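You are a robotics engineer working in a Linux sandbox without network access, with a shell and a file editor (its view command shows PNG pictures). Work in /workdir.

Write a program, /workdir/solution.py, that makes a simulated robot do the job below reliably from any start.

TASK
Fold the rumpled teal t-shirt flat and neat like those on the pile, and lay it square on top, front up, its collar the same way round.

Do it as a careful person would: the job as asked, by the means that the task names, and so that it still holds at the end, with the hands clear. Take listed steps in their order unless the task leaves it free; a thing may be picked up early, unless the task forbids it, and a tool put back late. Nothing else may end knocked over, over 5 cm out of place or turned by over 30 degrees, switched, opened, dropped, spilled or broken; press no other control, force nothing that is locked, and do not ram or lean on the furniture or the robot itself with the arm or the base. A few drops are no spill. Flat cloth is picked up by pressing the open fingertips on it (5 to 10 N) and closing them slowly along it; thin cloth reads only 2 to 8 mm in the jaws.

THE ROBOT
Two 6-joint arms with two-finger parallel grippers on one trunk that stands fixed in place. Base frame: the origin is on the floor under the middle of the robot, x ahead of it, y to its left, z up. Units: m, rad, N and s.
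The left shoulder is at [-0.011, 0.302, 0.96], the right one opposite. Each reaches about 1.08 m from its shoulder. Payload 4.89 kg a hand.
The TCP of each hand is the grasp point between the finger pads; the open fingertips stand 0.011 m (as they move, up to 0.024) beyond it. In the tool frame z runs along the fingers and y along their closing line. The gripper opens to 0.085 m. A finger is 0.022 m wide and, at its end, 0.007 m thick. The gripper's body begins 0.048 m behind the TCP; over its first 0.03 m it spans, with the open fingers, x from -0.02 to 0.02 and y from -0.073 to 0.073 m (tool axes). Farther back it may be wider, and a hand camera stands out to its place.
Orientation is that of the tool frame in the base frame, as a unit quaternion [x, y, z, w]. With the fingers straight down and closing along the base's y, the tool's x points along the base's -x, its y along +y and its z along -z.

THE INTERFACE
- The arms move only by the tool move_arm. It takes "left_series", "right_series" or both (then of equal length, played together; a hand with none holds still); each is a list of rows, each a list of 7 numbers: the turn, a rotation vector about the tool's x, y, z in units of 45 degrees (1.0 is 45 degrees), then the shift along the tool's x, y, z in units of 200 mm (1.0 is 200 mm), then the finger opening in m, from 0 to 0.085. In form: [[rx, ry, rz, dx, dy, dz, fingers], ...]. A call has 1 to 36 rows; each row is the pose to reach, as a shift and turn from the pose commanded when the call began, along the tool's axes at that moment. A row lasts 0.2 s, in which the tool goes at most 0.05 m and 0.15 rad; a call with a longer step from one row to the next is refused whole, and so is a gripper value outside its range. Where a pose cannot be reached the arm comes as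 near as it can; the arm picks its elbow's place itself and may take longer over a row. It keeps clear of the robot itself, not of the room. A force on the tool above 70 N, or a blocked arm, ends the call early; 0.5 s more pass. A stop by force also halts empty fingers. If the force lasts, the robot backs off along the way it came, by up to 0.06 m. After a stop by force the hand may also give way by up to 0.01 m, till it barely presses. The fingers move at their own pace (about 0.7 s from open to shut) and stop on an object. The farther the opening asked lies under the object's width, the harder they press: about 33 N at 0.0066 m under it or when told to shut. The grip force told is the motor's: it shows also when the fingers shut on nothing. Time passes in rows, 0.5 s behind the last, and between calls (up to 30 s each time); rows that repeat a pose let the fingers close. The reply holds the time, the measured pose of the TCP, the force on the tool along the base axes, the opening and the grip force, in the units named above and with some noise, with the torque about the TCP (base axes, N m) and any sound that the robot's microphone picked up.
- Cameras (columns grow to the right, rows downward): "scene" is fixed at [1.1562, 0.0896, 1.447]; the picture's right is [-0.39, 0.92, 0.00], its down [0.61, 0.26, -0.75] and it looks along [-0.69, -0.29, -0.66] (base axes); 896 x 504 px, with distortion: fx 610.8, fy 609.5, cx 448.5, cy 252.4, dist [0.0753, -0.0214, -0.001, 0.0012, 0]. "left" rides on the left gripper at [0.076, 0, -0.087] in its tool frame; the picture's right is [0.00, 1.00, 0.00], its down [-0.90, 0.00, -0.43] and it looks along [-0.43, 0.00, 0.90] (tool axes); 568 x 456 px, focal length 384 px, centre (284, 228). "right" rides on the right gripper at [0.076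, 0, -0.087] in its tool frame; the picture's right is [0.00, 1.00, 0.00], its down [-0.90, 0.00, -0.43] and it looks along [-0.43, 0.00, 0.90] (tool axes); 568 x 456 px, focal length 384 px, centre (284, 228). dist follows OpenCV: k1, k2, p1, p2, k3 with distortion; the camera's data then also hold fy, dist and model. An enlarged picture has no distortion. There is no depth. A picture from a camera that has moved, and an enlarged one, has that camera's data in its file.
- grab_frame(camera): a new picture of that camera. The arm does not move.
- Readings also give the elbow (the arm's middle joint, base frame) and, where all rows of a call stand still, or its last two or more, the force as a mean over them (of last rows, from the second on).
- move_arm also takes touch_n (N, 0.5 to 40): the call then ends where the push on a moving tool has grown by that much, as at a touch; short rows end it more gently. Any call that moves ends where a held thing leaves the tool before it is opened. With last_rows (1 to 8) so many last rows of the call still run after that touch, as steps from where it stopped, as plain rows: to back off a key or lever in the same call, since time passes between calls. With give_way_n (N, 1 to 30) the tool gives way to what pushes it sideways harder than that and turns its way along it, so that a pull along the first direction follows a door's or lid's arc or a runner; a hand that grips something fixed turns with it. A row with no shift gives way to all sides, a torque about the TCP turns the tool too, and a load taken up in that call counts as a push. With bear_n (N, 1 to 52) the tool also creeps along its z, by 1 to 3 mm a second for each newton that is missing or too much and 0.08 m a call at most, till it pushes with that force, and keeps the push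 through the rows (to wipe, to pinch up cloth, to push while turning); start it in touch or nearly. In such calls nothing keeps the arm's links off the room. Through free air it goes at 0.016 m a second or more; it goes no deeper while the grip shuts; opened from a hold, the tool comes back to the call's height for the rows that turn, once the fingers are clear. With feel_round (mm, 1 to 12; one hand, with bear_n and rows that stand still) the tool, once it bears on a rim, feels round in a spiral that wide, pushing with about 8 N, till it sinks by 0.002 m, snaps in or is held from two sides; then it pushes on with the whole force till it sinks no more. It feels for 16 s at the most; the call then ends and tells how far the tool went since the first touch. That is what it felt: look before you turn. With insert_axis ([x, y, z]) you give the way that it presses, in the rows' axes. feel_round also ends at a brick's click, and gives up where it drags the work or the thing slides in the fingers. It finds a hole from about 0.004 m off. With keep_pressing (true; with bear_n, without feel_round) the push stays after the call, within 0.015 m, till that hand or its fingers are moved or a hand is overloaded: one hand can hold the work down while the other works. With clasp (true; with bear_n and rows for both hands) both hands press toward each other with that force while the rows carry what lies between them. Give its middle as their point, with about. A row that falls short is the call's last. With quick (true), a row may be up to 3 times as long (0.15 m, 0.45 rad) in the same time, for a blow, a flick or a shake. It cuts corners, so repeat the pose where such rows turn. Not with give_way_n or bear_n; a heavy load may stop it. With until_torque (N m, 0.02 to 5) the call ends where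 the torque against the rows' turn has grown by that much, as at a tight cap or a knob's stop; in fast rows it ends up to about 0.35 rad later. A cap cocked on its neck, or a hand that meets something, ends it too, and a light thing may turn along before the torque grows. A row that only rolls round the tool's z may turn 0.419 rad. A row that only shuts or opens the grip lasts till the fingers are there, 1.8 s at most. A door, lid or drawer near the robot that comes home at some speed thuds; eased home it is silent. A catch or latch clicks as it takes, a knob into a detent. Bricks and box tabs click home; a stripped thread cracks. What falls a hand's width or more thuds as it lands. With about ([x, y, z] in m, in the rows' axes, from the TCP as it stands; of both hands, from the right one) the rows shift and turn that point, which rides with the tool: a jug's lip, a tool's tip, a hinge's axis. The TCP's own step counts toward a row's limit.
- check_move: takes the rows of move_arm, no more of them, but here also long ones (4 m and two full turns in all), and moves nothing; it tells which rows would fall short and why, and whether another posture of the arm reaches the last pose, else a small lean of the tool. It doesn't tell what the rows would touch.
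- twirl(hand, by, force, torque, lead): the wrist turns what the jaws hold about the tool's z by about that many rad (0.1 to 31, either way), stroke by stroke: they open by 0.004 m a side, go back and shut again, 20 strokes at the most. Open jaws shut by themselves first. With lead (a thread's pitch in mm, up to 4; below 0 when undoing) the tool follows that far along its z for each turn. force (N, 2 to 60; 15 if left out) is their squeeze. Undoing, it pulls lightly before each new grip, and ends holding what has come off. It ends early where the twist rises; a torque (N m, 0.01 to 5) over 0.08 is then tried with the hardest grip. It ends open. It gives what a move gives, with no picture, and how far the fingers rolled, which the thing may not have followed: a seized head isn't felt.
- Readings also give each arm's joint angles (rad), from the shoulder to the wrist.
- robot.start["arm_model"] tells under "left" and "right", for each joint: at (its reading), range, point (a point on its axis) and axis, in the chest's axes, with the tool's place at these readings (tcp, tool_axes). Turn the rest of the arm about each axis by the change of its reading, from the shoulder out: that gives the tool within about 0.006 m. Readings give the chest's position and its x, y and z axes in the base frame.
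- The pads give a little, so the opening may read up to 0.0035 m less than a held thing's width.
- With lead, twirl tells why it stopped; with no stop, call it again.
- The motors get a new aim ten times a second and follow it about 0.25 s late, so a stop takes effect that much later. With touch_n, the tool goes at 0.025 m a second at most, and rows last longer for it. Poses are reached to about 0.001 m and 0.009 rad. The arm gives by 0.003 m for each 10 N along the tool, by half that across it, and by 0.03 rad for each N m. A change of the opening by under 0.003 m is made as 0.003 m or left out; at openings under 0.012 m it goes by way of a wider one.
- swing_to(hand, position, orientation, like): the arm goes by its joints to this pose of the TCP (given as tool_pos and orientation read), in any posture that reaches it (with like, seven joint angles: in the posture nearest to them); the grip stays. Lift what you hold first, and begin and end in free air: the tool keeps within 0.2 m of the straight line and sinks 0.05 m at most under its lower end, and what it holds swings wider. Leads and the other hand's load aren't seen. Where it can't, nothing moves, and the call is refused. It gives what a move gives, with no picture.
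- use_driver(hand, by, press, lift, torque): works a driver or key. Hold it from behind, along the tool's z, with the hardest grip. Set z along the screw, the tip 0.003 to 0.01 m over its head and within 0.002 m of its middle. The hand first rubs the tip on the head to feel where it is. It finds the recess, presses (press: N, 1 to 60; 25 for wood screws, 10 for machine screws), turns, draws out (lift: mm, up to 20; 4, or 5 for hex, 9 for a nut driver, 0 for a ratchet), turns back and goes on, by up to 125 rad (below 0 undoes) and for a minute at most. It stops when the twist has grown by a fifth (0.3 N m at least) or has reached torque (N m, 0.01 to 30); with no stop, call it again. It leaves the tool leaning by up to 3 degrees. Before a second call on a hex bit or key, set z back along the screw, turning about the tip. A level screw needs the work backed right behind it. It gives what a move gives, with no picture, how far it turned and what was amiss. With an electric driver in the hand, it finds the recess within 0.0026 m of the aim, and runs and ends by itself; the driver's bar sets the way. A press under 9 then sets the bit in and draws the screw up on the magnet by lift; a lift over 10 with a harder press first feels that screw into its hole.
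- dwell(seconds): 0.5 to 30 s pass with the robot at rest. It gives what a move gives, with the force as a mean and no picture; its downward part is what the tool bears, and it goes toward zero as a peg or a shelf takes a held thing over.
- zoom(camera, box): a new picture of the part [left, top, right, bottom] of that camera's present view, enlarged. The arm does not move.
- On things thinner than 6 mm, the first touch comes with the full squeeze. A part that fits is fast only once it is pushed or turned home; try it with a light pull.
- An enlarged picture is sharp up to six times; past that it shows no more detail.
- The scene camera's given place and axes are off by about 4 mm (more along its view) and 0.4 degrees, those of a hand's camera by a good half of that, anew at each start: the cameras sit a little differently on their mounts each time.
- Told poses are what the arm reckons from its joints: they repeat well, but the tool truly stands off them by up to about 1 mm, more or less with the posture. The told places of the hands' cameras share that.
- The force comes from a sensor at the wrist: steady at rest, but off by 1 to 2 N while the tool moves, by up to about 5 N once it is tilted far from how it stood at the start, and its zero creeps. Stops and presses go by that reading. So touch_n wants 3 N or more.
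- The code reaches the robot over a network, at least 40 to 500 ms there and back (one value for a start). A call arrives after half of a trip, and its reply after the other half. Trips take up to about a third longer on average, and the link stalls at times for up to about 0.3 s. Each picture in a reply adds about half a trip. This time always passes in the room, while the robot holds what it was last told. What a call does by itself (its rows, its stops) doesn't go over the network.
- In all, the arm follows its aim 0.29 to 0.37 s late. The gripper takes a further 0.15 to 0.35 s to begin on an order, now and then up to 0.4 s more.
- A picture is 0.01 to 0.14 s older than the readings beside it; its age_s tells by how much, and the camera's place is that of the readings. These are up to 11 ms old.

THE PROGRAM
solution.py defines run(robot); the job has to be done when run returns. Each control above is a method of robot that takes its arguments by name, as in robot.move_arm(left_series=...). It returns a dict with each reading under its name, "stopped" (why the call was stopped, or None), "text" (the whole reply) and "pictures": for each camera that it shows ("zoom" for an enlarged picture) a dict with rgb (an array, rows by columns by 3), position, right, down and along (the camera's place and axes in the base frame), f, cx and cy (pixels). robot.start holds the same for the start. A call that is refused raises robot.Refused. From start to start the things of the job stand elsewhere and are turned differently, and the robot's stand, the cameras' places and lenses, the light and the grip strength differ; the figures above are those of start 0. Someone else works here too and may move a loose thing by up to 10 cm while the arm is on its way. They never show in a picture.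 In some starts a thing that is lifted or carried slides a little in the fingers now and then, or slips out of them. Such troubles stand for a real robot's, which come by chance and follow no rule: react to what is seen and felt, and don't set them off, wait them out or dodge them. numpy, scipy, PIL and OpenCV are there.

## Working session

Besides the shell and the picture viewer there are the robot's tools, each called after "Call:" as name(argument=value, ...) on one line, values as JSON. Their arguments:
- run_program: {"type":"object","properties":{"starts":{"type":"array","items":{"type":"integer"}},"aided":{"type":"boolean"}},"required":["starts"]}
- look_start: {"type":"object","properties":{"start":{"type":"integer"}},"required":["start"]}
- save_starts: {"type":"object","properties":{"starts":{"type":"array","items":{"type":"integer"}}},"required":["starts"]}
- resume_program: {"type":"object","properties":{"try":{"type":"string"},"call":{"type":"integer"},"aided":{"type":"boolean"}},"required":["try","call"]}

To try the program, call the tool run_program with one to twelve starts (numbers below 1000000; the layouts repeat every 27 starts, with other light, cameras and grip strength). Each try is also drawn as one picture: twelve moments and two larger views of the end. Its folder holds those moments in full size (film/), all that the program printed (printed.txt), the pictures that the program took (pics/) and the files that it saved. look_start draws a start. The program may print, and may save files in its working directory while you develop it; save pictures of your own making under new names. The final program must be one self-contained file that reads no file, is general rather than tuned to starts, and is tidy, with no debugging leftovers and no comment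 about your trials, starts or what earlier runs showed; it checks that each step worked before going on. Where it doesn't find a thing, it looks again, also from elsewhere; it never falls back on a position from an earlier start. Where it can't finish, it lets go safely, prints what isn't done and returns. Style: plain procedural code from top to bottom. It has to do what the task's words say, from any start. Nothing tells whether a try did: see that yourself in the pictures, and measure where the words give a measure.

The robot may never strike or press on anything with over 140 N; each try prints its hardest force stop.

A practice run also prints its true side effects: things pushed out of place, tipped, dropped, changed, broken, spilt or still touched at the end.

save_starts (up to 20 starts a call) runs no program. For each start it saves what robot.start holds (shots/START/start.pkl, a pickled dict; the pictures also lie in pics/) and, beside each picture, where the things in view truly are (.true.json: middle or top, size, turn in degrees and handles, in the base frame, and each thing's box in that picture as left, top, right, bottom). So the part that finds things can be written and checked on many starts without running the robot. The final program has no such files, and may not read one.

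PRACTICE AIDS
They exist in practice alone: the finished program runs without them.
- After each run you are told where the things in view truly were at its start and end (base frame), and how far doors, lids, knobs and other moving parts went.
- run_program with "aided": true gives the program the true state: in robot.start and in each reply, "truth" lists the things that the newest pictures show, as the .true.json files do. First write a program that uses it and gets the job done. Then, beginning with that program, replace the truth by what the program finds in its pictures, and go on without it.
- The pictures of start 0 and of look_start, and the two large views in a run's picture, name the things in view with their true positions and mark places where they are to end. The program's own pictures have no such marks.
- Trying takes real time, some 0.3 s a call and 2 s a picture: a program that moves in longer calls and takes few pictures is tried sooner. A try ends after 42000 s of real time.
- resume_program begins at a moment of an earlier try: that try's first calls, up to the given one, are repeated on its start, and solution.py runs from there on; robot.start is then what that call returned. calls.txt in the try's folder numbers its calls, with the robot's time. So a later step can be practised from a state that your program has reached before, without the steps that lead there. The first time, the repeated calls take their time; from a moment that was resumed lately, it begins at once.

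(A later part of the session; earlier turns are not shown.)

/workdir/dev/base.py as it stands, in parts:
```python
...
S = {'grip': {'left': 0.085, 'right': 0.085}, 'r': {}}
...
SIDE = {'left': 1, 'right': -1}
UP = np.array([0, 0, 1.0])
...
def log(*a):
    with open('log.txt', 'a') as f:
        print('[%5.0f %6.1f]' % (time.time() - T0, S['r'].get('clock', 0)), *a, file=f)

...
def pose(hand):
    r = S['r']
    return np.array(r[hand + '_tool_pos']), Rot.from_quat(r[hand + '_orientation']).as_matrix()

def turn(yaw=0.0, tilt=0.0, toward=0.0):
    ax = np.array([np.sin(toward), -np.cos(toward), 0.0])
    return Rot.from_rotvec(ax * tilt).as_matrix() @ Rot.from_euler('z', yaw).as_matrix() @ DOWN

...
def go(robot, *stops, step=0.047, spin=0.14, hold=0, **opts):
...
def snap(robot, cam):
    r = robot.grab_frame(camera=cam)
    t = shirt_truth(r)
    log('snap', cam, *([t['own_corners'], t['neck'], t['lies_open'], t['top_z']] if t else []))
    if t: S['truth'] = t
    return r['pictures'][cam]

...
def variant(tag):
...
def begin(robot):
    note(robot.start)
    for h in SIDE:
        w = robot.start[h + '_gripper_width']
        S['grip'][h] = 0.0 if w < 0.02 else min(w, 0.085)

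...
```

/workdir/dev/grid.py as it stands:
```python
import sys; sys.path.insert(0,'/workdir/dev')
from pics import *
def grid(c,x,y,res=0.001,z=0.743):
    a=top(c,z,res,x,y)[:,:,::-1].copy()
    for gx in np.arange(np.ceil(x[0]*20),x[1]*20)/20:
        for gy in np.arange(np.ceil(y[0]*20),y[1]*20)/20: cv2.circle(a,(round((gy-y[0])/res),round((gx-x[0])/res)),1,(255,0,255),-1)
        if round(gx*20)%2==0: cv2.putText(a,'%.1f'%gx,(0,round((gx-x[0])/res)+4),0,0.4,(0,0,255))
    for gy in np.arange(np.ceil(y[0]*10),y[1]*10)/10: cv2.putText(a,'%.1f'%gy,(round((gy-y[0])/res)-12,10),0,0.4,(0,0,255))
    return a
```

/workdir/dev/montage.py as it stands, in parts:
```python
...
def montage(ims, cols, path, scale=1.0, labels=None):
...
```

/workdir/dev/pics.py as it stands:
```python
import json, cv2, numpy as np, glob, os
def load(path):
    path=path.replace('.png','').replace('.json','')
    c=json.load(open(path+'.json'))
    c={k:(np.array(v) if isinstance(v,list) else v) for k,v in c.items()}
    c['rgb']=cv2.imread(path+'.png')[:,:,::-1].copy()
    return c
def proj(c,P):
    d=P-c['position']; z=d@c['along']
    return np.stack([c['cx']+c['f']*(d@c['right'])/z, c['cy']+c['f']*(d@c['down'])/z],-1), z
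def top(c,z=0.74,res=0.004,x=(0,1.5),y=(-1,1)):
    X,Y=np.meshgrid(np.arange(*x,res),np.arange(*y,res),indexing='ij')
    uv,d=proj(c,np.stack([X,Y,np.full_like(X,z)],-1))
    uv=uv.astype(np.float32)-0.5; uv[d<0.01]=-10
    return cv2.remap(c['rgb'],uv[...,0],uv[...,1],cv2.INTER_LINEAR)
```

View /workdir/view/a.png

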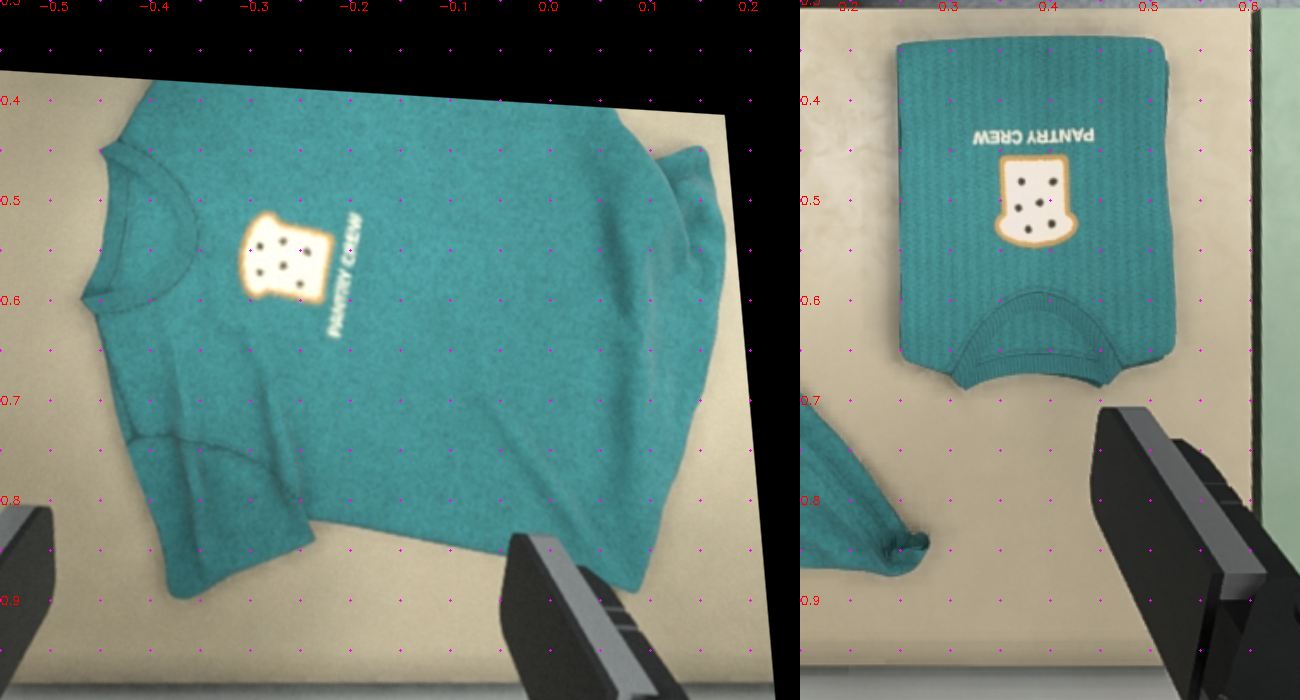

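```bash
cd /workdir && cat >> dev/base.py <<'E'

ROOM = {'wall': -0.70, 'edge': 0.31, 'back': 1.0, 'z': 0.74}
_g = np.radians(np.arange(-100, 101, 4.0))
LEANS = np.stack(np.meshgrid(_g, _g), -1).reshape(-1, 2)
LEANS = LEANS[np.hypot(*LEANS.T) < 1.8]

def axis_of(lean):
    t = np.linalg.norm(lean, axis=-1, keepdims=True)
    return np.concatenate([lean * np.sinc(t / np.pi), -np.cos(t)], -1)

def strain(hand, p, a):
    s = SIDE[hand]
    base = np.array([0.06, 0.42 * s, 0.96])
    W = p - 0.242 * a - base
    rho = np.maximum(np.hypot(W[:, 0], W[:, 1]), 0.14)
    b = np.arctan2(W[:, 1], W[:, 0]) + s * np.arcsin(0.134 / rho)
    e = np.stack([np.cos(b), np.sin(b), 0 * b], -1)
    n = np.cross(UP, e)
    m = np.cross(a, n); k = np.linalg.norm(m, axis=1); m /= k[:, None] + 1e-9
    Q = W + s * 0.134 * n - 0.1 * m
    d = np.linalg.norm(Q, axis=1)
    Q = Q + base; W = W + base
    over = [d - 0.803, 0.24 - d, 0.32 - rho, 0.3 * (0.45 - k), ROOM['wall'] + 0.085 - Q[:, 1], ROOM['wall'] + 0.09 - W[:, 1],
            W[:, 0] + 0.09 - ROOM['back'], ROOM['z'] + 0.09 - Q[:, 2]]
    return np.maximum(over, 0).sum(0)

def posed(hand, p, yaw, like=(0, 0)):
    st = strain(hand, np.asarray(p, float), axis_of(LEANS))
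    k = np.argmin(((LEANS - like) ** 2).sum(1) + 100 * st)
    if st[k] > 0.005: log('   strained', hand, np.array(p), round(st[k], 3))
    l = LEANS[k]
    return turn(yaw, np.hypot(*l), np.arctan2(l[1], l[0]))

def pinch_pose(hand, p, yaw, slack=0.6):
    Y, T = [v.ravel() for v in np.meshgrid(yaw + np.linspace(-slack, slack, 13), np.radians(np.arange(-44, 31, 2.0)))]
    lean = T[:, None] * np.stack([np.cos(Y), np.sin(Y)], -1)
    st = strain(hand, np.asarray(p, float), axis_of(lean))
    k = np.argmin(T ** 2 + (Y - yaw) ** 2 + 100 * st)
    if st[k] > 0.005: log('   strained pinch', hand, np.array(p), round(st[k], 3))
    return turn(Y[k], T[k], Y[k]), Y[k]

TIP = 0.022
def tips(hand):
    p, R = pose(hand)
    return p + TIP * R[:, 2]

def carry(robot, *stops, grip=None, **opts):
    """stops: {hand: (fingertip point, yaw or None[, lean])}"""
    out = []
    for stop in stops:
        o = {}
        for h, (p, yaw, *like) in stop.items():
            if yaw is not None: S['yaw' + h] = yaw
            p = np.asarray(p, float)
            R = posed(h, p + TIP * UP, S['yaw' + h], *like)
            R = posed(h, p - TIP * R[:, 2], S['yaw' + h], *like)
            o[h] = (p - TIP * R[:, 2], R, grip)
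        out.append(o)
    return go(robot, *out, **opts)

def pinch(robot, spots, opening=0.04, lift=0.0, slack=0.6):
    P = {}
    for h, (xy, yaw) in spots.items():
        tip = np.array([*xy[:2], ROOM['z'] + lift])
        R, S['yaw' + h] = pinch_pose(h, tip + TIP * UP, yaw, slack)
        P[h] = (tip - 0.0245 * R[:, 2] + 0.009 * abs(R[2, 0]) * UP, R)
    at = lambda dz, g: {h: (p + dz * UP, R, g) for h, (p, R) in P.items()}
    go(robot, at(0.12, opening), at(0.04, opening), at(0.015, opening), at(0.004, opening), at(0, opening), quick=True)
    return go(robot, at(0.001, 0.0))

def release(robot, hands=('left', 'right'), g=0.05):
    go(robot, {h: (None, None, g) for h in hands})

def overview(robot, x=None):
    x = ROOM['edge'] + 0.2 if x is None else x
    look = turn(0, -0.22, 0)
    go(robot, {h: (pose(h)[0] + 0.1 * UP * (pose(h)[0][2] < 1), None, None) for h in SIDE},
       {'left': ([x, ROOM['wall'] + 0.8, 1.33], look, 0.085), 'right': ([x, ROOM['wall'] + 0.5, 1.33], look, 0.085)}, quick=True, hold=1)
    return snap(robot, 'right')
E
cat > dev/exp.py <<'E'

def lay_fold(robot, xf, yh, span, extra, flap, far=0.0):
    """left hand on the hem at yh, right hand span to the right and `extra` further out on the cloth; flap: hem hand to fold line"""
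    z0 = ROOM['z']
    def at(x, z, a):
        return {'left': ([x, yh, z0 + z], -np.pi / 2), 'right': ([x + extra * np.sin(a), yh - span, z0 + z + extra * np.cos(a)], np.pi / 2)}
    x0 = max(xf - 0.58, 0.3)
    carry(robot, {h: (tips(h) + 0.1 * UP, None) for h in SIDE}, at((x0 + tips('left')[0]) / 2, 0.4, 0), at(x0, 0.62, 0), hold=2)
    snap(robot, 'scene')
    carry(robot, at(x0 + 0.06, 0.52, 0), at(xf - 0.25, 0.37, 0.1), at(xf + 0.02, flap + 0.01, 0.35), at(xf - 0.4 * flap, 0.85 * flap, -0.5), at(xf - 0.85 * flap, 0.45 * flap, -1.1), at(xf - flap, 0.015, -1.57))
    release(robot)
    return overview(robot)
E
cat dev/base.py dev/exp.py > solution.py; cat >> solution.py <<'E'

def run(robot):
    begin(robot)
    snap(robot, 'left')
    C = np.array(S['truth']['own_corners'])
    pinch(robot, {'left': (C[0, :2] + [-0.003, -0.005], -np.pi / 2), 'right': (C[3, :2] + [0.005, -0.025], np.pi / 2)})
    lay_fold(robot, 0.86, 0.17, 0.48, 0.10, 0.09)
    C = np.array(S['truth']['own_corners']); c = np.array(S['truth']['centre'])
    ins = lambda p, d: p[:2] + d * (c - p)[:2] / np.linalg.norm((c - p)[:2])
    pinch(robot, {'left': (ins(C[1], 0.018), -np.pi / 2), 'right': (ins(C[2], 0.018), np.pi / 2)})
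    lay_fold(robot, 0.86, 0.17, 0.50, 0.10, 0.09)
E
```

```text
(no output)
```

Call:
resume_program(try="runs/006_start3", call=19, aided=true)

```text
start 3: the program ran to its end; ended at 88 s after 17 calls; force stops 0; side effects: none; picture: runs/009_start3/film.png
truly, at the start (base frame, m): rumpled teal t-shirt middle [0.518, -0.379, 0.783], its own corners (two of the hem, then the upper outer ends) [[0.389, -0.349, 0.745], [0.544, -0.372, 0.747], [0.405, -0.473, 0.742], [0.449, -0.303, 0.741]], the middle of its top edge [0.647, -0.439, 0.746], 14% lying open
truly, at the end (base frame, m): rumpled teal t-shirt middle [0.678, -0.191, 0.75], its own corners (two of the hem, then the upper outer ends) [[0.489, 0.111, 0.742], [0.757, 0.145, 0.743], [0.675, -0.349, 0.749], [0.456, -0.279, 0.741]], the middle of its top edge [0.778, -0.398, 0.742], 54% lying open
```

```bash
cd /workdir; cut -c1-220 runs/009_start3/log.txt; cat > dev/show.py <<'E'
import sys; sys.path.insert(0,'/workdir/dev')
from grid import *; from montage import *
# show.py x0 x1 y0 y1 res cols pics...
x0,x1,y0,y1,res=map(float,sys.argv[1:6]); cols=int(sys.argv[6])
ims=[]
for f in sys.argv[7:]:
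    if 'scene' in f or 'film' in f:
        a=cv2.imread(f); k=(y1-y0)/res/a.shape[1]; ims.append(cv2.resize(a,None,fx=k,fy=k,interpolation=cv2.INTER_AREA))
    else: ims.append(grid(load(f),(x0,x1),(y0,y1),res))
montage(ims,cols,'/workdir/view/a.png')
E
python3 dev/show.py 0.25 1.0 -0.65 0.3 0.0015 2 $(ls runs/009_start3/pics/*{scene,right}.png | sort)
```

```text
[    0   45.2] snap left [[0.84, 0.267, 0.765], [0.577, -0.032, 0.764], [0.837, -0.415, 0.766], [0.505, 0.023, 0.741]] [0.565, -0.322, 0.742] 0.6 0.779
[    9   48.7] move 9 {'quick': True}  l [0.837 0.262 0.768] off 0.003 F[-1.0, -0.6, 5.0] w0.0399 g0.7 r [ 0.507 -0.001  0.767] off 0.004 F[-0.7, -0.4, 5.7] w0.0399 g0.1 
[   26   50.4] move 1   l [0.838 0.261 0.769] off 0.003 F[1.8, -1.4, 10.9] w0.002 g36.0 r [ 0.51  -0.002  0.768] off 0.002 F[-0.7, 0.0, 11.1] w0.002 g36.9 
[   70   56.0] move 24   l [0.303 0.169 1.38 ] off 0.004 F[-0.2, -0.6, -0.7] w0.002 g36.5 r [ 0.31  -0.308  1.479] off 0.006 F[0.1, 1.2, -1.5] w0.0015 g36.7 
[   71   56.0] snap scene [[0.341, 0.189, 1.33], [0.299, 0.187, 0.892], [0.335, -0.265, 0.778], [0.293, -0.286, 1.449]] [0.289, -0.412, 1.121] 0.11 1.46
[  114   62.6] move 27   l [0.77  0.169 0.778] off 0.002 F[-0.3, 0.1, 1.3] w0.002 g36.8 r [ 0.67  -0.312  0.778] off 0.003 F[0.5, 0.4, 0.6] w0.0015 g36.6 
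[  132   64.8] move 1   l [0.77  0.17  0.778] off 0.000 F[-0.4, -0.1, 0.7] w0.05 g0.1 r [ 0.67  -0.313  0.777] off 0.001 F[-0.2, -0.1, 0.2] w0.05 g0.1 
[  141   67.1] move 7 {'quick': True}  l [0.51  0.101 1.33 ] off 0.001 F[0.0, -1.7, 1.5] w0.0852 g0.1 r [ 0.51 -0.2   1.33] off 0.000 F[0.0, 0.2, -0.5] w0.0852 g0.0 
[  141   67.1] snap right [[0.787, 0.209, 0.75], [0.461, 0.203, 0.742], [0.401, -0.267, 0.748], [0.665, -0.309, 0.745]] [0.681, -0.426, 0.742] 0.71 0.78
[  150   70.0] move 8 {'quick': True}  l [0.469 0.187 0.765] off 0.001 F[-0.7, -1.4, 2.2] w0.0405 g0.0 r [ 0.419 -0.257  0.766] off 0.003 F[-0.6, 0.2, 7.2] w0.0408 g0.8 
[  170   71.7] move 1   l [0.47  0.187 0.767] off 0.001 F[-0.5, -0.7, 3.0] w0.0024 g36.9 r [ 0.417 -0.259  0.768] off 0.002 F[-1.9, -0.2, 13.1] w0.006 g9.2 
[  221   76.6] move 20   l [0.297 0.171 1.381] off 0.004 F[-0.3, -2.3, 0.7] w0.0024 g36.9 r [ 0.299 -0.328  1.476] off 0.008 F[0.1, 3.2, -2.1] w0.0036 g37.0 
[  223   76.6] snap scene [[0.31, 0.102, 0.903], [0.296, 0.182, 1.356], [0.292, -0.347, 1.442], [0.381, -0.302, 0.859]] [0.276, -0.426, 1.164] 0.11 1.47
[  287   83.1] move 27   l [0.77  0.171 0.777] off 0.001 F[-0.4, -3.3, 0.8] w0.0024 g36.7 r [ 0.667 -0.334  0.776] off 0.005 F[1.2, 3.6, 1.9] w0.0036 g36.7 
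[  307   85.0] move 1   l [0.771 0.172 0.776] off 0.002 F[-0.5, -0.4, 0.8] w0.0496 g0.0 r [ 0.667 -0.334  0.776] off 0.001 F[-0.1, 0.1, -0.2] w0.05 g0.0 
[  317   87.4] move 7 {'quick': True}  l [0.511 0.098 1.329] off 0.003 F[0.3, -0.8, 1.0] w0.0852 g0.0 r [ 0.512 -0.198  1.329] off 0.003 F[0.2, 0.0, -1.0] w0.0848 g0.1 
[  317   87.4] snap right [[0.489, 0.111, 0.742], [0.757, 0.145, 0.743], [0.675, -0.349, 0.749], [0.456, -0.279, 0.741]] [0.778, -0.398, 0.742] 0.54 0.793
```

View /workdir/view/a.png

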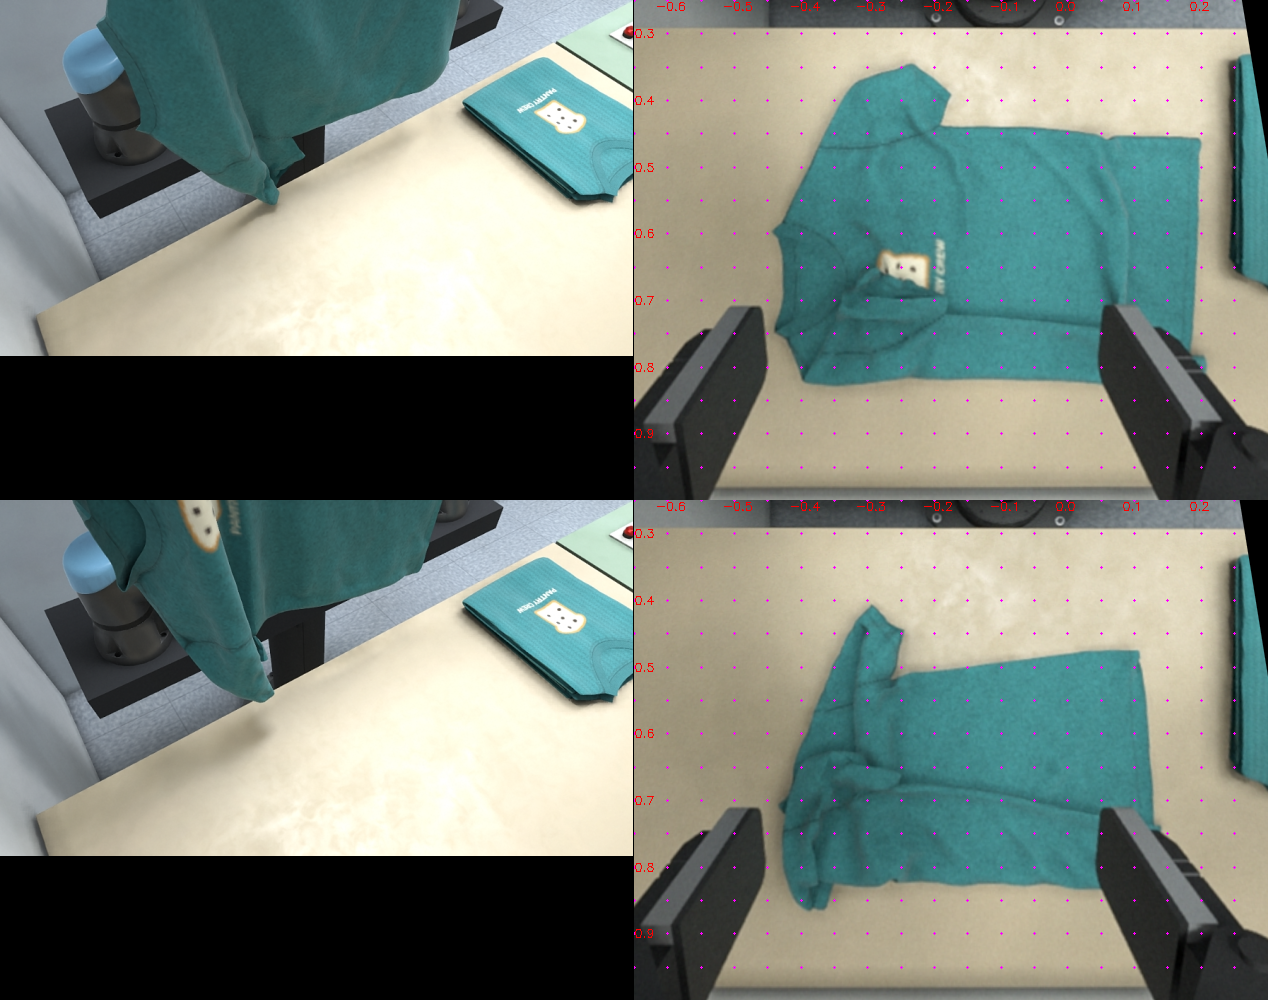

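```bash
cd /workdir && sed -n 25,30p runs/009_start3/calls.txt; cat dev/base.py dev/exp.py > solution.py; cat >> solution.py <<'E'

def run(robot):
    begin(robot)
    v = variant('e3')
    if v == 0:
        pinch(robot, {'left': ([0.47, 0.185], -np.pi / 2), 'right': ([0.44, -0.343], np.pi / 2)})
        lay_fold(robot, 0.86, 0.17, 0.525, 0.015, 0.085)
    else:
        pinch(robot, {'left': ([0.47, 0.185], -np.pi / 2), 'right': ([0.41, -0.333], 0.4)})
        lay_fold(robot, 0.86, 0.17, 0.512, 0.045, 0.085, yr=0.4)
E
sed -i 's/extra, flap, far=0.0)/extra, flap, yr=np.pi \/ 2)/; s/extra \* np.cos(a)\], np.pi \/ 2)}/extra * np.cos(a)], yr)}/' dev/exp.py solution.py; grep -n "yr" solution.py
```

```text
25 62.6 s move_arm
26 64.8 s move_arm
27 67.1 s move_arm
28 67.3 s grab_frame
29 70.0 s move_arm
30 71.7 s move_arm
179:def lay_fold(robot, xf, yh, span, extra, flap, yr=np.pi / 2):
183:        return {'left': ([x, yh, z0 + z], -np.pi / 2), 'right': ([x + extra * np.sin(a), yh - span, z0 + z + extra * np.cos(a)], yr)}
199:        lay_fold(robot, 0.86, 0.17, 0.512, 0.045, 0.085, yr=0.4)
```

Call:
resume_program(try="runs/009_start3", call=28, aided=true)

```text
start 3: the program ran to its end; ended at 88 s after 8 calls; force stops 0; side effects: none; picture: runs/010_start3/film.png
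truly, at the start (base frame, m): rumpled teal t-shirt middle [0.518, -0.379, 0.783], its own corners (two of the hem, then the upper outer ends) [[0.389, -0.349, 0.745], [0.544, -0.372, 0.747], [0.405, -0.473, 0.742], [0.449, -0.303, 0.741]], the middle of its top edge [0.647, -0.439, 0.746], 14% lying open
truly, at the end (base frame, m): rumpled teal t-shirt middle [0.646, -0.146, 0.746], its own corners (two of the hem, then the upper outer ends) [[0.435, 0.211, 0.742], [0.765, 0.186, 0.747], [0.79, -0.352, 0.749], [0.351, -0.311, 0.741]], the middle of its top edge [0.678, -0.437, 0.742], 82% lying open
```

Call:
resume_program(try="runs/009_start3", call=28, aided=true)

```text
start 3: the program ran to its end; ended at 87 s after 8 calls; force stops 0; side effects: none; picture: runs/011_start3/film.png
truly, at the start (base frame, m): rumpled teal t-shirt middle [0.518, -0.379, 0.783], its own corners (two of the hem, then the upper outer ends) [[0.389, -0.349, 0.745], [0.544, -0.372, 0.747], [0.405, -0.473, 0.742], [0.449, -0.303, 0.741]], the middle of its top edge [0.647, -0.439, 0.746], 14% lying open
truly, at the end (base frame, m): rumpled teal t-shirt middle [0.669, -0.157, 0.747], its own corners (two of the hem, then the upper outer ends) [[0.449, 0.188, 0.742], [0.761, 0.184, 0.747], [0.792, -0.36, 0.752], [0.388, -0.328, 0.741]], the middle of its top edge [0.729, -0.432, 0.742], 77% lying open
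```

```bash
cd /workdir; cut -c1-200 runs/010_start3/log.txt | head -5;  cut -c1-200 runs/011_start3/log.txt | head -5; python3 dev/show.py 0.25 1.0 -0.65 0.3 0.0012 2 $(ls runs/01[01]_start3/pics/*right.png | sort); ls runs/01[01]_start3/pics/*right.png
```

```text
[  151   67.3] variant 0 1798967965.7575362
[  158   70.0] move 8 {'quick': True}  l [0.469 0.185 0.765] off 0.001 F[-0.5, -0.9, 1.5] w0.0405 g0.3 r [ 0.442 -0.342  0.765] off 0.002 F[-0.4, 0.1, 1.7] w0.0405 g0.1 
[  183   72.7] move 1   l [0.471 0.185 0.766] off 0.001 F[-1.1, -0.9, 4.2] w0.002 g36.7 r [ 0.441 -0.343  0.766] off 0.001 F[0.2, 0.2, 2.9] w0.0027 g9.9 
[  220   77.2] move 18   l [0.299 0.172 1.38 ] off 0.003 F[0.0, -0.8, 0.0] w0.002 g36.8 r [ 0.307 -0.356  1.395] off 0.002 F[0.2, 0.3, -1.5] w0.0027 g9.2 
[  222   77.2] snap scene [[0.309, 0.204, 0.891], [0.299, 0.187, 1.356], [0.285, -0.358, 1.262], [0.355, -0.314, 0.784]] [0.328, -0.43, 1.137] 0.14 1.382
[    0   67.3] variant 1 1798968134.898708
[    9   70.0] move 8 {'quick': True}  l [0.469 0.185 0.765] off 0.001 F[-0.5, -0.9, 2.5] w0.0405 g0.2 r [ 0.413 -0.332  0.765] off 0.002 F[-0.2, 0.6, 1.4] w0.0408 g0.0 
[   26   71.7] move 1   l [0.47  0.185 0.767] off 0.001 F[-1.8, -0.7, 4.0] w0.002 g36.2 r [ 0.411 -0.332  0.766] off 0.001 F[-0.5, 0.5, 2.5] w0.0036 g6.9 
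[   62   76.4] move 19   l [0.298 0.171 1.38 ] off 0.003 F[-0.1, -0.6, -0.4] w0.002 g37.0 r [ 0.307 -0.341  1.425] off 0.002 F[-0.2, 0.4, -1.8] w0.0036 g7.3 
[   64   76.4] snap scene [[0.308, 0.2, 0.89], [0.298, 0.187, 1.357], [0.284, -0.367, 1.332], [0.395, -0.312, 0.795]] [0.287, -0.403, 1.141] 0.14 1.413
runs/010_start3/pics/039_right.png
runs/010_start3/pics/050_right.png
runs/011_start3/pics/040_right.png
runs/011_start3/pics/050_right.png
```

View /workdir/view/a.png

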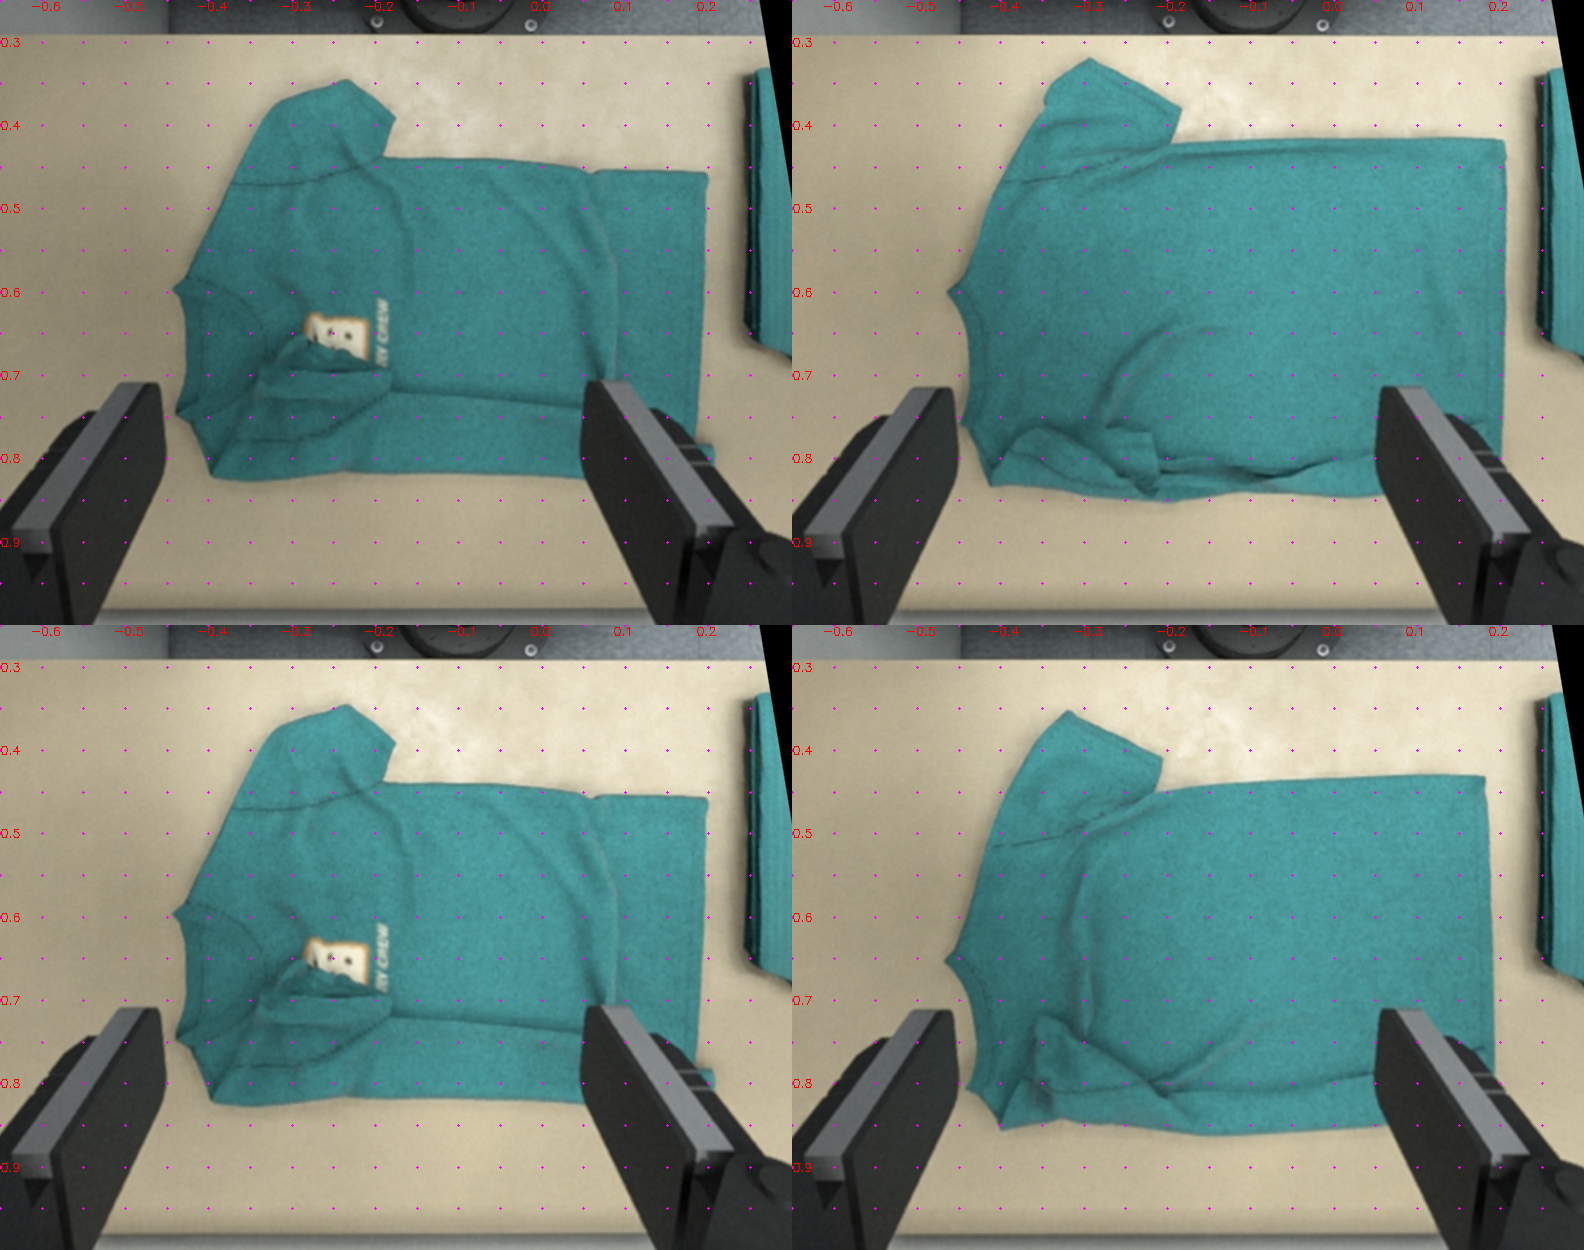

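```bash
cd /workdir && cat >> dev/exp.py <<'E'

def lay_line(robot, xf, yh, span, lean):
    z0 = ROOM['z']
    def at(x, z, t=0):
        return {'left': ([x, yh, z0 + z], -np.pi / 2, (t, 0)), 'right': ([x, yh - span, z0 + z], np.pi / 2, (t, 0))}
    x0 = max(xf - 0.56, 0.3)
    carry(robot, {h: (tips(h) + 0.1 * UP, None) for h in SIDE}, at(tips('left')[0], 0.3), at((x0 + tips('left')[0]) / 2, 0.5), at(x0, 0.52), hold=2)
    snap(robot, 'scene')
    carry(robot, at(x0 + 0.06, 0.42), at(xf - 0.25, 0.22, lean / 2), at(xf - 0.06, 0.05, lean), at(xf, 0.012 + 0.015 * abs(lean), lean))
    release(robot, g=0.035)
    return overview(robot)

def fold(robot, a, d, end=0.015, k=0.8):
    """swing the held points over the line through a along d"""
    n = np.array([d[1], -d[0], 0]) / np.hypot(*d)
    P = {h: tips(h) for h in SIDE}
    D = {h: (P[h] - [*a, 0]) @ n for h in SIDE}
    stops = [{h: (P[h] + D[h] * (np.cos(t) - 1) * n + (k * abs(D[h]) * np.sin(t) + end * min(1, t)) * UP, None) for h in SIDE} for t in np.linspace(0, np.pi, 9)[1:]]
    carry(robot, *stops)
    release(robot, g=0.04)
    return overview(robot)
E
cat dev/base.py dev/exp.py > solution.py; cat >> solution.py <<'E'

def run(robot):
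    begin(robot)
    v = variant('e4')
    pinch(robot, {'left': ([0.569, 0.181], -np.pi / 2), 'right': ([0.535, -0.381], np.pi / 2)})
    lay_line(robot, 0.84, 0.17, [0.578, 0.57][v], [0, 0.8][v])
E
```

```text
(no output)
```

Call:
resume_program(try="runs/009_start3", call=28, aided=true)

```text
start 3: the program ran to its end; ended at 86 s after 8 calls; force stops 0; side effects: none; picture: runs/012_start3/film.png
truly, at the start (base frame, m): rumpled teal t-shirt middle [0.518, -0.379, 0.783], its own corners (two of the hem, then the upper outer ends) [[0.389, -0.349, 0.745], [0.544, -0.372, 0.747], [0.405, -0.473, 0.742], [0.449, -0.303, 0.741]], the middle of its top edge [0.647, -0.439, 0.746], 14% lying open
truly, at the end (base frame, m): rumpled teal t-shirt middle [0.662, -0.15, 0.745], its own corners (two of the hem, then the upper outer ends) [[0.501, 0.218, 0.742], [0.751, 0.194, 0.756], [0.636, -0.344, 0.752], [0.362, -0.318, 0.741]], the middle of its top edge [0.714, -0.448, 0.742], 73% lying open
```

Call:
resume_program(try="runs/009_start3", call=28, aided=true)

```text
start 3: the program ran to its end; ended at 86 s after 8 calls; force stops 0; side effects: none; picture: runs/013_start3/film.png
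truly, at the start (base frame, m): rumpled teal t-shirt middle [0.518, -0.379, 0.783], its own corners (two of the hem, then the upper outer ends) [[0.389, -0.349, 0.745], [0.544, -0.372, 0.747], [0.405, -0.473, 0.742], [0.449, -0.303, 0.741]], the middle of its top edge [0.647, -0.439, 0.746], 14% lying open
truly, at the end (base frame, m): rumpled teal t-shirt middle [0.675, -0.148, 0.746], its own corners (two of the hem, then the upper outer ends) [[0.514, 0.22, 0.742], [0.759, 0.192, 0.752], [0.65, -0.344, 0.752], [0.379, -0.317, 0.742]], the middle of its top edge [0.731, -0.444, 0.742], 71% lying open
```

```bash
cd /workdir; cut -c1-200 runs/012_start3/log.txt | sed -n '3,6p;9p';  cut -c1-200 runs/013_start3/log.txt | sed -n '3,6p;9p'; python3 dev/show.py 0.25 1.0 -0.65 0.3 0.0014 2 $(for r in 012 013; do ls runs/${r}_start3/pics/*right.png | tail -1; done)
```

```text
[   29   71.8] move 1   l [0.57  0.181 0.767] off 0.001 F[-2.4, -0.5, 5.8] w0.0044 g15.4 r [ 0.536 -0.381  0.766] off 0.001 F[0.0, 0.1, 3.3] w0.0036 g12.6 
[   81   76.5] move 19   l [0.298 0.169 1.279] off 0.004 F[-0.2, -0.6, -0.1] w0.0041 g36.5 r [ 0.309 -0.408  1.281] off 0.002 F[0.2, 0.7, -1.5] w0.0036 g12.2 
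[   84   76.5] snap scene [[0.351, 0.208, 0.906], [0.282, 0.196, 1.17], [0.281, -0.352, 1.054], [0.355, -0.319, 0.775]] [0.298, -0.446, 1.124] 0.16 1.272
[  131   81.2] move 18   l [0.842 0.171 0.777] off 0.003 F[-0.5, -0.5, 0.4] w0.0041 g36.8 r [ 0.839 -0.407  0.773] off 0.001 F[-0.8, -0.1, 1.3] w0.0036 g12.5 
[  150   85.2] snap right [[0.501, 0.218, 0.742], [0.751, 0.194, 0.756], [0.636, -0.344, 0.752], [0.362, -0.318, 0.741]] [0.714, -0.448, 0.742] 0.73 0.772
[   28   72.2] move 1   l [0.569 0.181 0.767] off 0.001 F[-0.7, -0.7, 3.3] w0.0041 g36.2 r [ 0.535 -0.381  0.766] off 0.001 F[-0.1, 0.4, 2.7] w0.0036 g11.8 
[   76   76.8] move 19   l [0.299 0.169 1.28 ] off 0.002 F[-0.3, -0.7, 0.2] w0.0041 g37.1 r [ 0.309 -0.399  1.281] off 0.002 F[0.6, 0.4, -1.4] w0.0036 g11.4 
[   78   76.8] snap scene [[0.347, 0.213, 0.907], [0.285, 0.197, 1.171], [0.277, -0.351, 1.054], [0.352, -0.316, 0.773]] [0.299, -0.439, 1.125] 0.16 1.272
[  119   81.5] move 18   l [0.825 0.17  0.781] off 0.001 F[-1.5, 0.6, -0.3] w0.0036 g36.7 r [ 0.825 -0.402  0.78 ] off 0.002 F[-0.5, 0.0, 0.5] w0.0036 g11.5 
[  142   85.7] snap right [[0.514, 0.22, 0.742], [0.759, 0.192, 0.752], [0.65, -0.344, 0.752], [0.379, -0.317, 0.742]] [0.731, -0.444, 0.742] 0.71 0.783
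```

View /workdir/view/a.png

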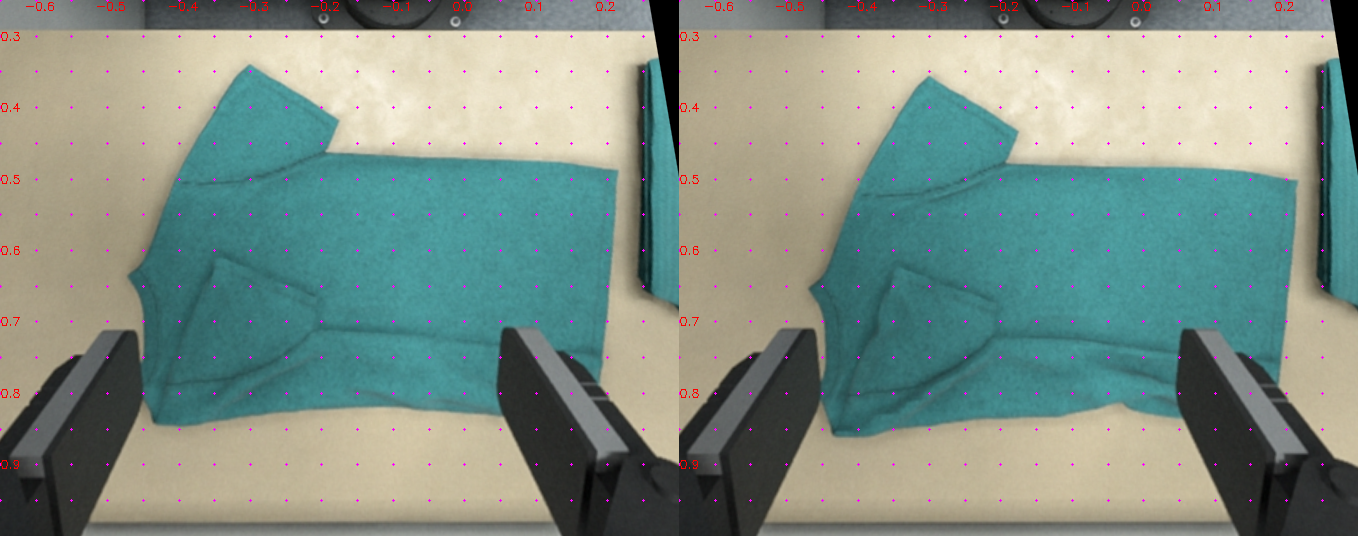

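```bash
cd /workdir && tail -1 runs/012_start3/calls.txt; cat dev/base.py dev/exp.py > solution.py; cat >> solution.py <<'E'

def run(robot):
    begin(robot)
    pinch(robot, {'left': ([0.505, 0.20], -np.pi / 2), 'right': ([0.365, -0.295], np.pi / 2)})
    fold(robot, [0.558, 0], [0, 1])
    pinch(robot, {'left': ([0.588, 0.203], -np.pi / 2 * 0), 'right': ([0.825, 0.188], 0)})
    fold(robot, [0, -0.098], [1, 0], end=0.025)
E
```

```text
36 85.4 s grab_frame
```

Call:
resume_program(try="runs/012_start3", call=36, aided=true)

```text
start 3: the program ran to its end; ended at 114 s after 12 calls; force stops 0; side effects: none; picture: runs/014_start3/film.png
truly, at the start (base frame, m): rumpled teal t-shirt middle [0.518, -0.379, 0.783], its own corners (two of the hem, then the upper outer ends) [[0.389, -0.349, 0.745], [0.544, -0.372, 0.747], [0.405, -0.473, 0.742], [0.449, -0.303, 0.741]], the middle of its top edge [0.647, -0.439, 0.746], 14% lying open
truly, at the end (base frame, m): rumpled teal t-shirt middle [0.701, -0.267, 0.752], its own corners (two of the hem, then the upper outer ends) [[0.639, -0.438, 0.747], [0.751, -0.436, 0.744], [0.63, -0.326, 0.746], [0.769, -0.293, 0.758]], the middle of its top edge [0.702, -0.438, 0.742], 26% lying open
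```

```bash
cd /workdir; cut -c1-330 runs/014_start3/log.txt; python3 dev/show.py 0.35 1.0 -0.6 0.3 0.0012 2 $(ls runs/014_start3/pics/*right.png | tail -2)
```

```text
[  147   88.1] move 8 {'quick': True}  l [0.506 0.2   0.765] off 0.001 F[-0.2, -1.1, 1.4] w0.0396 g0.1 r [ 0.366 -0.288  0.766] off 0.000 F[-0.4, 0.2, 1.4] w0.0399 g0.1 
[  169   90.5] move 1   l [0.505 0.2   0.767] off 0.001 F[-0.6, -1.5, 3.6] w0.0036 g36.2 r [ 0.366 -0.288  0.768] off 0.001 F[0.5, 1.0, 2.7] w0.0027 g11.0 
[  219   94.7] move 16   l [0.61 0.2  0.78] off 0.002 F[-0.9, -1.0, 1.8] w0.0036 g36.5 r [ 0.75  -0.293  0.78 ] off 0.004 F[-0.5, 0.5, 0.7] w0.0027 g10.6 
[  239   96.4] move 1   l [0.61 0.2  0.78] off 0.000 F[-0.4, -0.5, 1.1] w0.0405 g0.0 r [ 0.75  -0.293  0.78 ] off 0.000 F[-0.5, 0.5, 0.2] w0.0396 g0.0 
[  250   98.7] move 7 {'quick': True}  l [0.51  0.098 1.33 ] off 0.002 F[0.4, -0.8, 1.2] w0.0852 g0.1 r [ 0.51  -0.201  1.331] off 0.001 F[-0.4, 0.1, -0.1] w0.0852 g0.0 
[  251   98.7] snap right [[0.609, 0.219, 0.762], [0.733, 0.202, 0.755], [0.628, -0.336, 0.748], [0.765, -0.304, 0.764]] [0.703, -0.446, 0.742] 0.52 0.777
[  258  101.9] move 10 {'quick': True}  l [0.588 0.203 0.766] off 0.002 F[-1.3, -0.3, 5.5] w0.0399 g0.6 r [0.812 0.188 0.767] off 0.004 F[-0.4, 0.0, 7.8] w0.0399 g0.6 
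[  278  103.6] move 1   l [0.588 0.203 0.768] off 0.002 F[-0.6, -0.5, 9.3] w0.0032 g36.7 r [0.816 0.187 0.769] off 0.002 F[-1.2, -1.2, 9.0] w0.0044 g36.7 
[  349  109.3] move 24   l [ 0.582 -0.394  0.788] off 0.005 F[0.9, 0.2, 0.8] w0.0027 g37.0 r [ 0.825 -0.383  0.791] off 0.005 F[-0.5, 0.3, 0.3] w0.0044 g36.4 
[  368  110.9] move 1   l [ 0.582 -0.394  0.788] off 0.000 F[0.5, -0.2, 1.0] w0.0399 g0.1 r [ 0.825 -0.383  0.791] off 0.000 F[-0.1, 0.1, -0.1] w0.0405 g0.1 
[  391  113.6] move 8 {'quick': True}  l [0.508 0.099 1.33 ] off 0.002 F[-0.6, -0.8, 1.2] w0.0852 g0.1 r [ 0.511 -0.197  1.329] off 0.003 F[-0.2, -0.2, -0.8] w0.0852 g0.1 
[  393  113.6] snap right [[0.639, -0.438, 0.747], [0.751, -0.436, 0.744], [0.63, -0.326, 0.746], [0.769, -0.293, 0.758]] [0.702, -0.438, 0.742] 0.26 0.785
```

View /workdir/view/a.png

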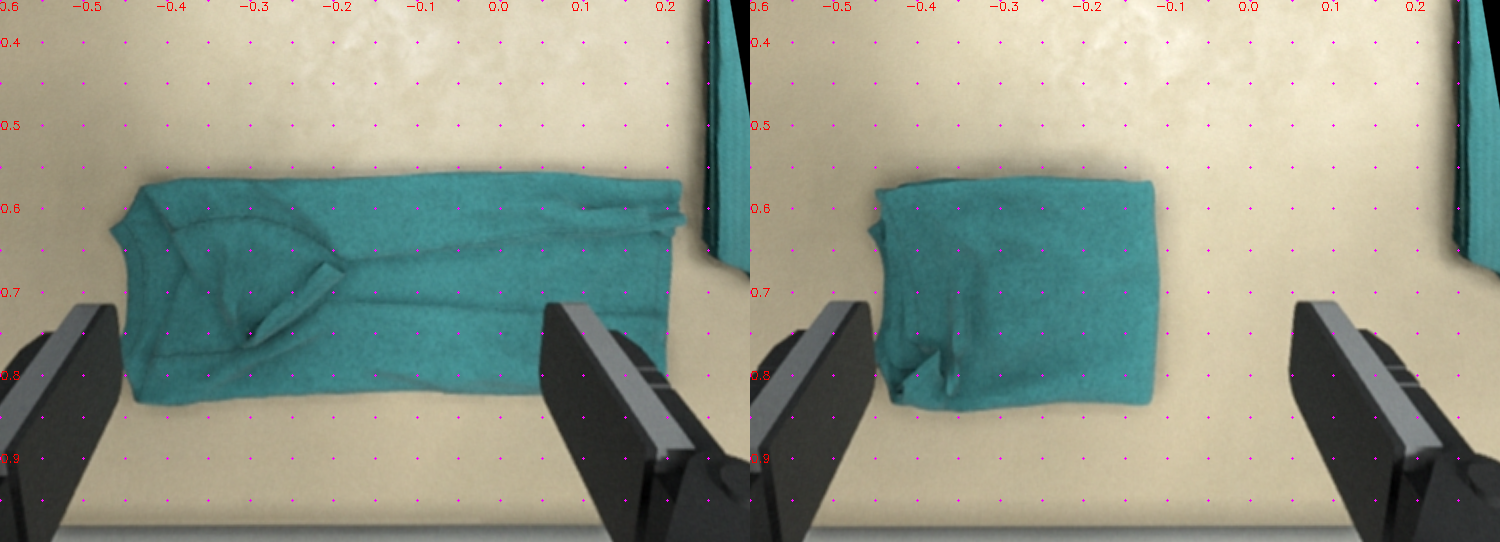

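```bash
cd /workdir && tail -1 runs/014_start3/calls.txt; cat dev/base.py dev/exp.py > solution.py; cat >> solution.py <<'E'

def run(robot):
    begin(robot)
    v = variant('e5')
    pinch(robot, {'left': ([0.59, -0.128], 0), 'right': ([0.822, -0.13], 0)}, opening=0.05, lift=0.001, slack=0.1)
    w = 0.118
    def at(x, y, z, a, t=0):
        d = w * np.array([np.cos(a), np.sin(a), 0])
        return {'left': (np.array([x, y, z]) - d, a, (t, 0)), 'right': (np.array([x, y, z]) + d, a, (t, 0))}
    q = -np.pi / 2; zp = 0.779; y = 0.386
    carry(robot, at(0.706, -0.14, 0.82, 0), at(0.706, -0.25, 1.0, 0), at(0.706, -0.3, 1.12, 0), at(0.6, -0.1, 1.19, q / 3), at(0.45, 0.15, 1.19, 2 * q / 3), at([0.5, 0.25][v], y, 1.18, q), hold=[0, 5][v])
    snap(robot, 'scene')
    if v == 0:
        carry(robot, at(0.73, y, 1.17, q), at(0.70, y, zp + 0.33, q), at(0.52, y, zp + 0.17, q, 0.3), at(0.40, y, zp + 0.06, q, 0.5), at(0.37, y, zp + 0.025, q, 0.6))
    else:
        carry(robot, at(0.39, y, 1.17, q), at(0.53, y, 1.16, q), at(0.53, y, zp + 0.27, q), at(0.52, y, zp + 0.17, q), quick=True, step=0.149, spin=0.44)
        snap(robot, 'scene')
        carry(robot, at(0.40, y, zp + 0.06, q, 0.5), at(0.37, y, zp + 0.025, q, 0.6))
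    snap(robot, 'scene')
    release(robot, g=0.04)
    carry(robot, at(0.32, y, zp + 0.03, q, 0.6), at(0.31, y, zp + 0.1, q, 0.3))
    go(robot, {'left': ([0.52, 0.39, 1.2], turn(0, -0.35, 0), 0.085), 'right': ([0.5, -0.1, 0.9], turn(np.pi / 2, 0.8, np.pi / 2), 0.085)}, quick=True, hold=1)
    snap(robot, 'left'); snap(robot, 'right')
E
```

```text
48 113.8 s grab_frame
```

Call:
resume_program(try="runs/014_start3", call=48, aided=true)

```text
start 3: the program ran to its end; ended at 138 s after 11 calls; force stops 0; side effects: none; picture: runs/015_start3/film.png
truly, at the start (base frame, m): rumpled teal t-shirt middle [0.518, -0.379, 0.783], its own corners (two of the hem, then the upper outer ends) [[0.389, -0.349, 0.745], [0.544, -0.372, 0.747], [0.405, -0.473, 0.742], [0.449, -0.303, 0.741]], the middle of its top edge [0.647, -0.439, 0.746], 14% lying open
truly, at the end (base frame, m): rumpled teal t-shirt middle [0.524, 0.393, 0.795], its own corners (two of the hem, then the upper outer ends) [[0.658, 0.522, 0.778], [0.658, 0.302, 0.79], [0.616, 0.398, 0.791], [0.565, 0.355, 0.787]], the middle of its top edge [0.708, 0.381, 0.761], 28% lying open; folded teal t-shirt middle [0.513, 0.386, 0.769], turned -89.0 degrees
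```

Call:
resume_program(try="runs/014_start3", call=48, aided=true)

```text
start 3: the program ran to its end; ended at 138 s after 13 calls; force stops 0; side effects: none; picture: runs/016_start3/film.png
truly, at the start (base frame, m): rumpled teal t-shirt middle [0.518, -0.379, 0.783], its own corners (two of the hem, then the upper outer ends) [[0.389, -0.349, 0.745], [0.544, -0.372, 0.747], [0.405, -0.473, 0.742], [0.449, -0.303, 0.741]], the middle of its top edge [0.647, -0.439, 0.746], 14% lying open
truly, at the end (base frame, m): rumpled teal t-shirt middle [0.504, 0.391, 0.799], its own corners (two of the hem, then the upper outer ends) [[0.517, 0.532, 0.779], [0.505, 0.312, 0.784], [0.596, 0.433, 0.797], [0.579, 0.346, 0.807]], the middle of its top edge [0.516, 0.383, 0.781], 20% lying open; folded teal t-shirt middle [0.513, 0.386, 0.769], turned -89.0 degrees
```

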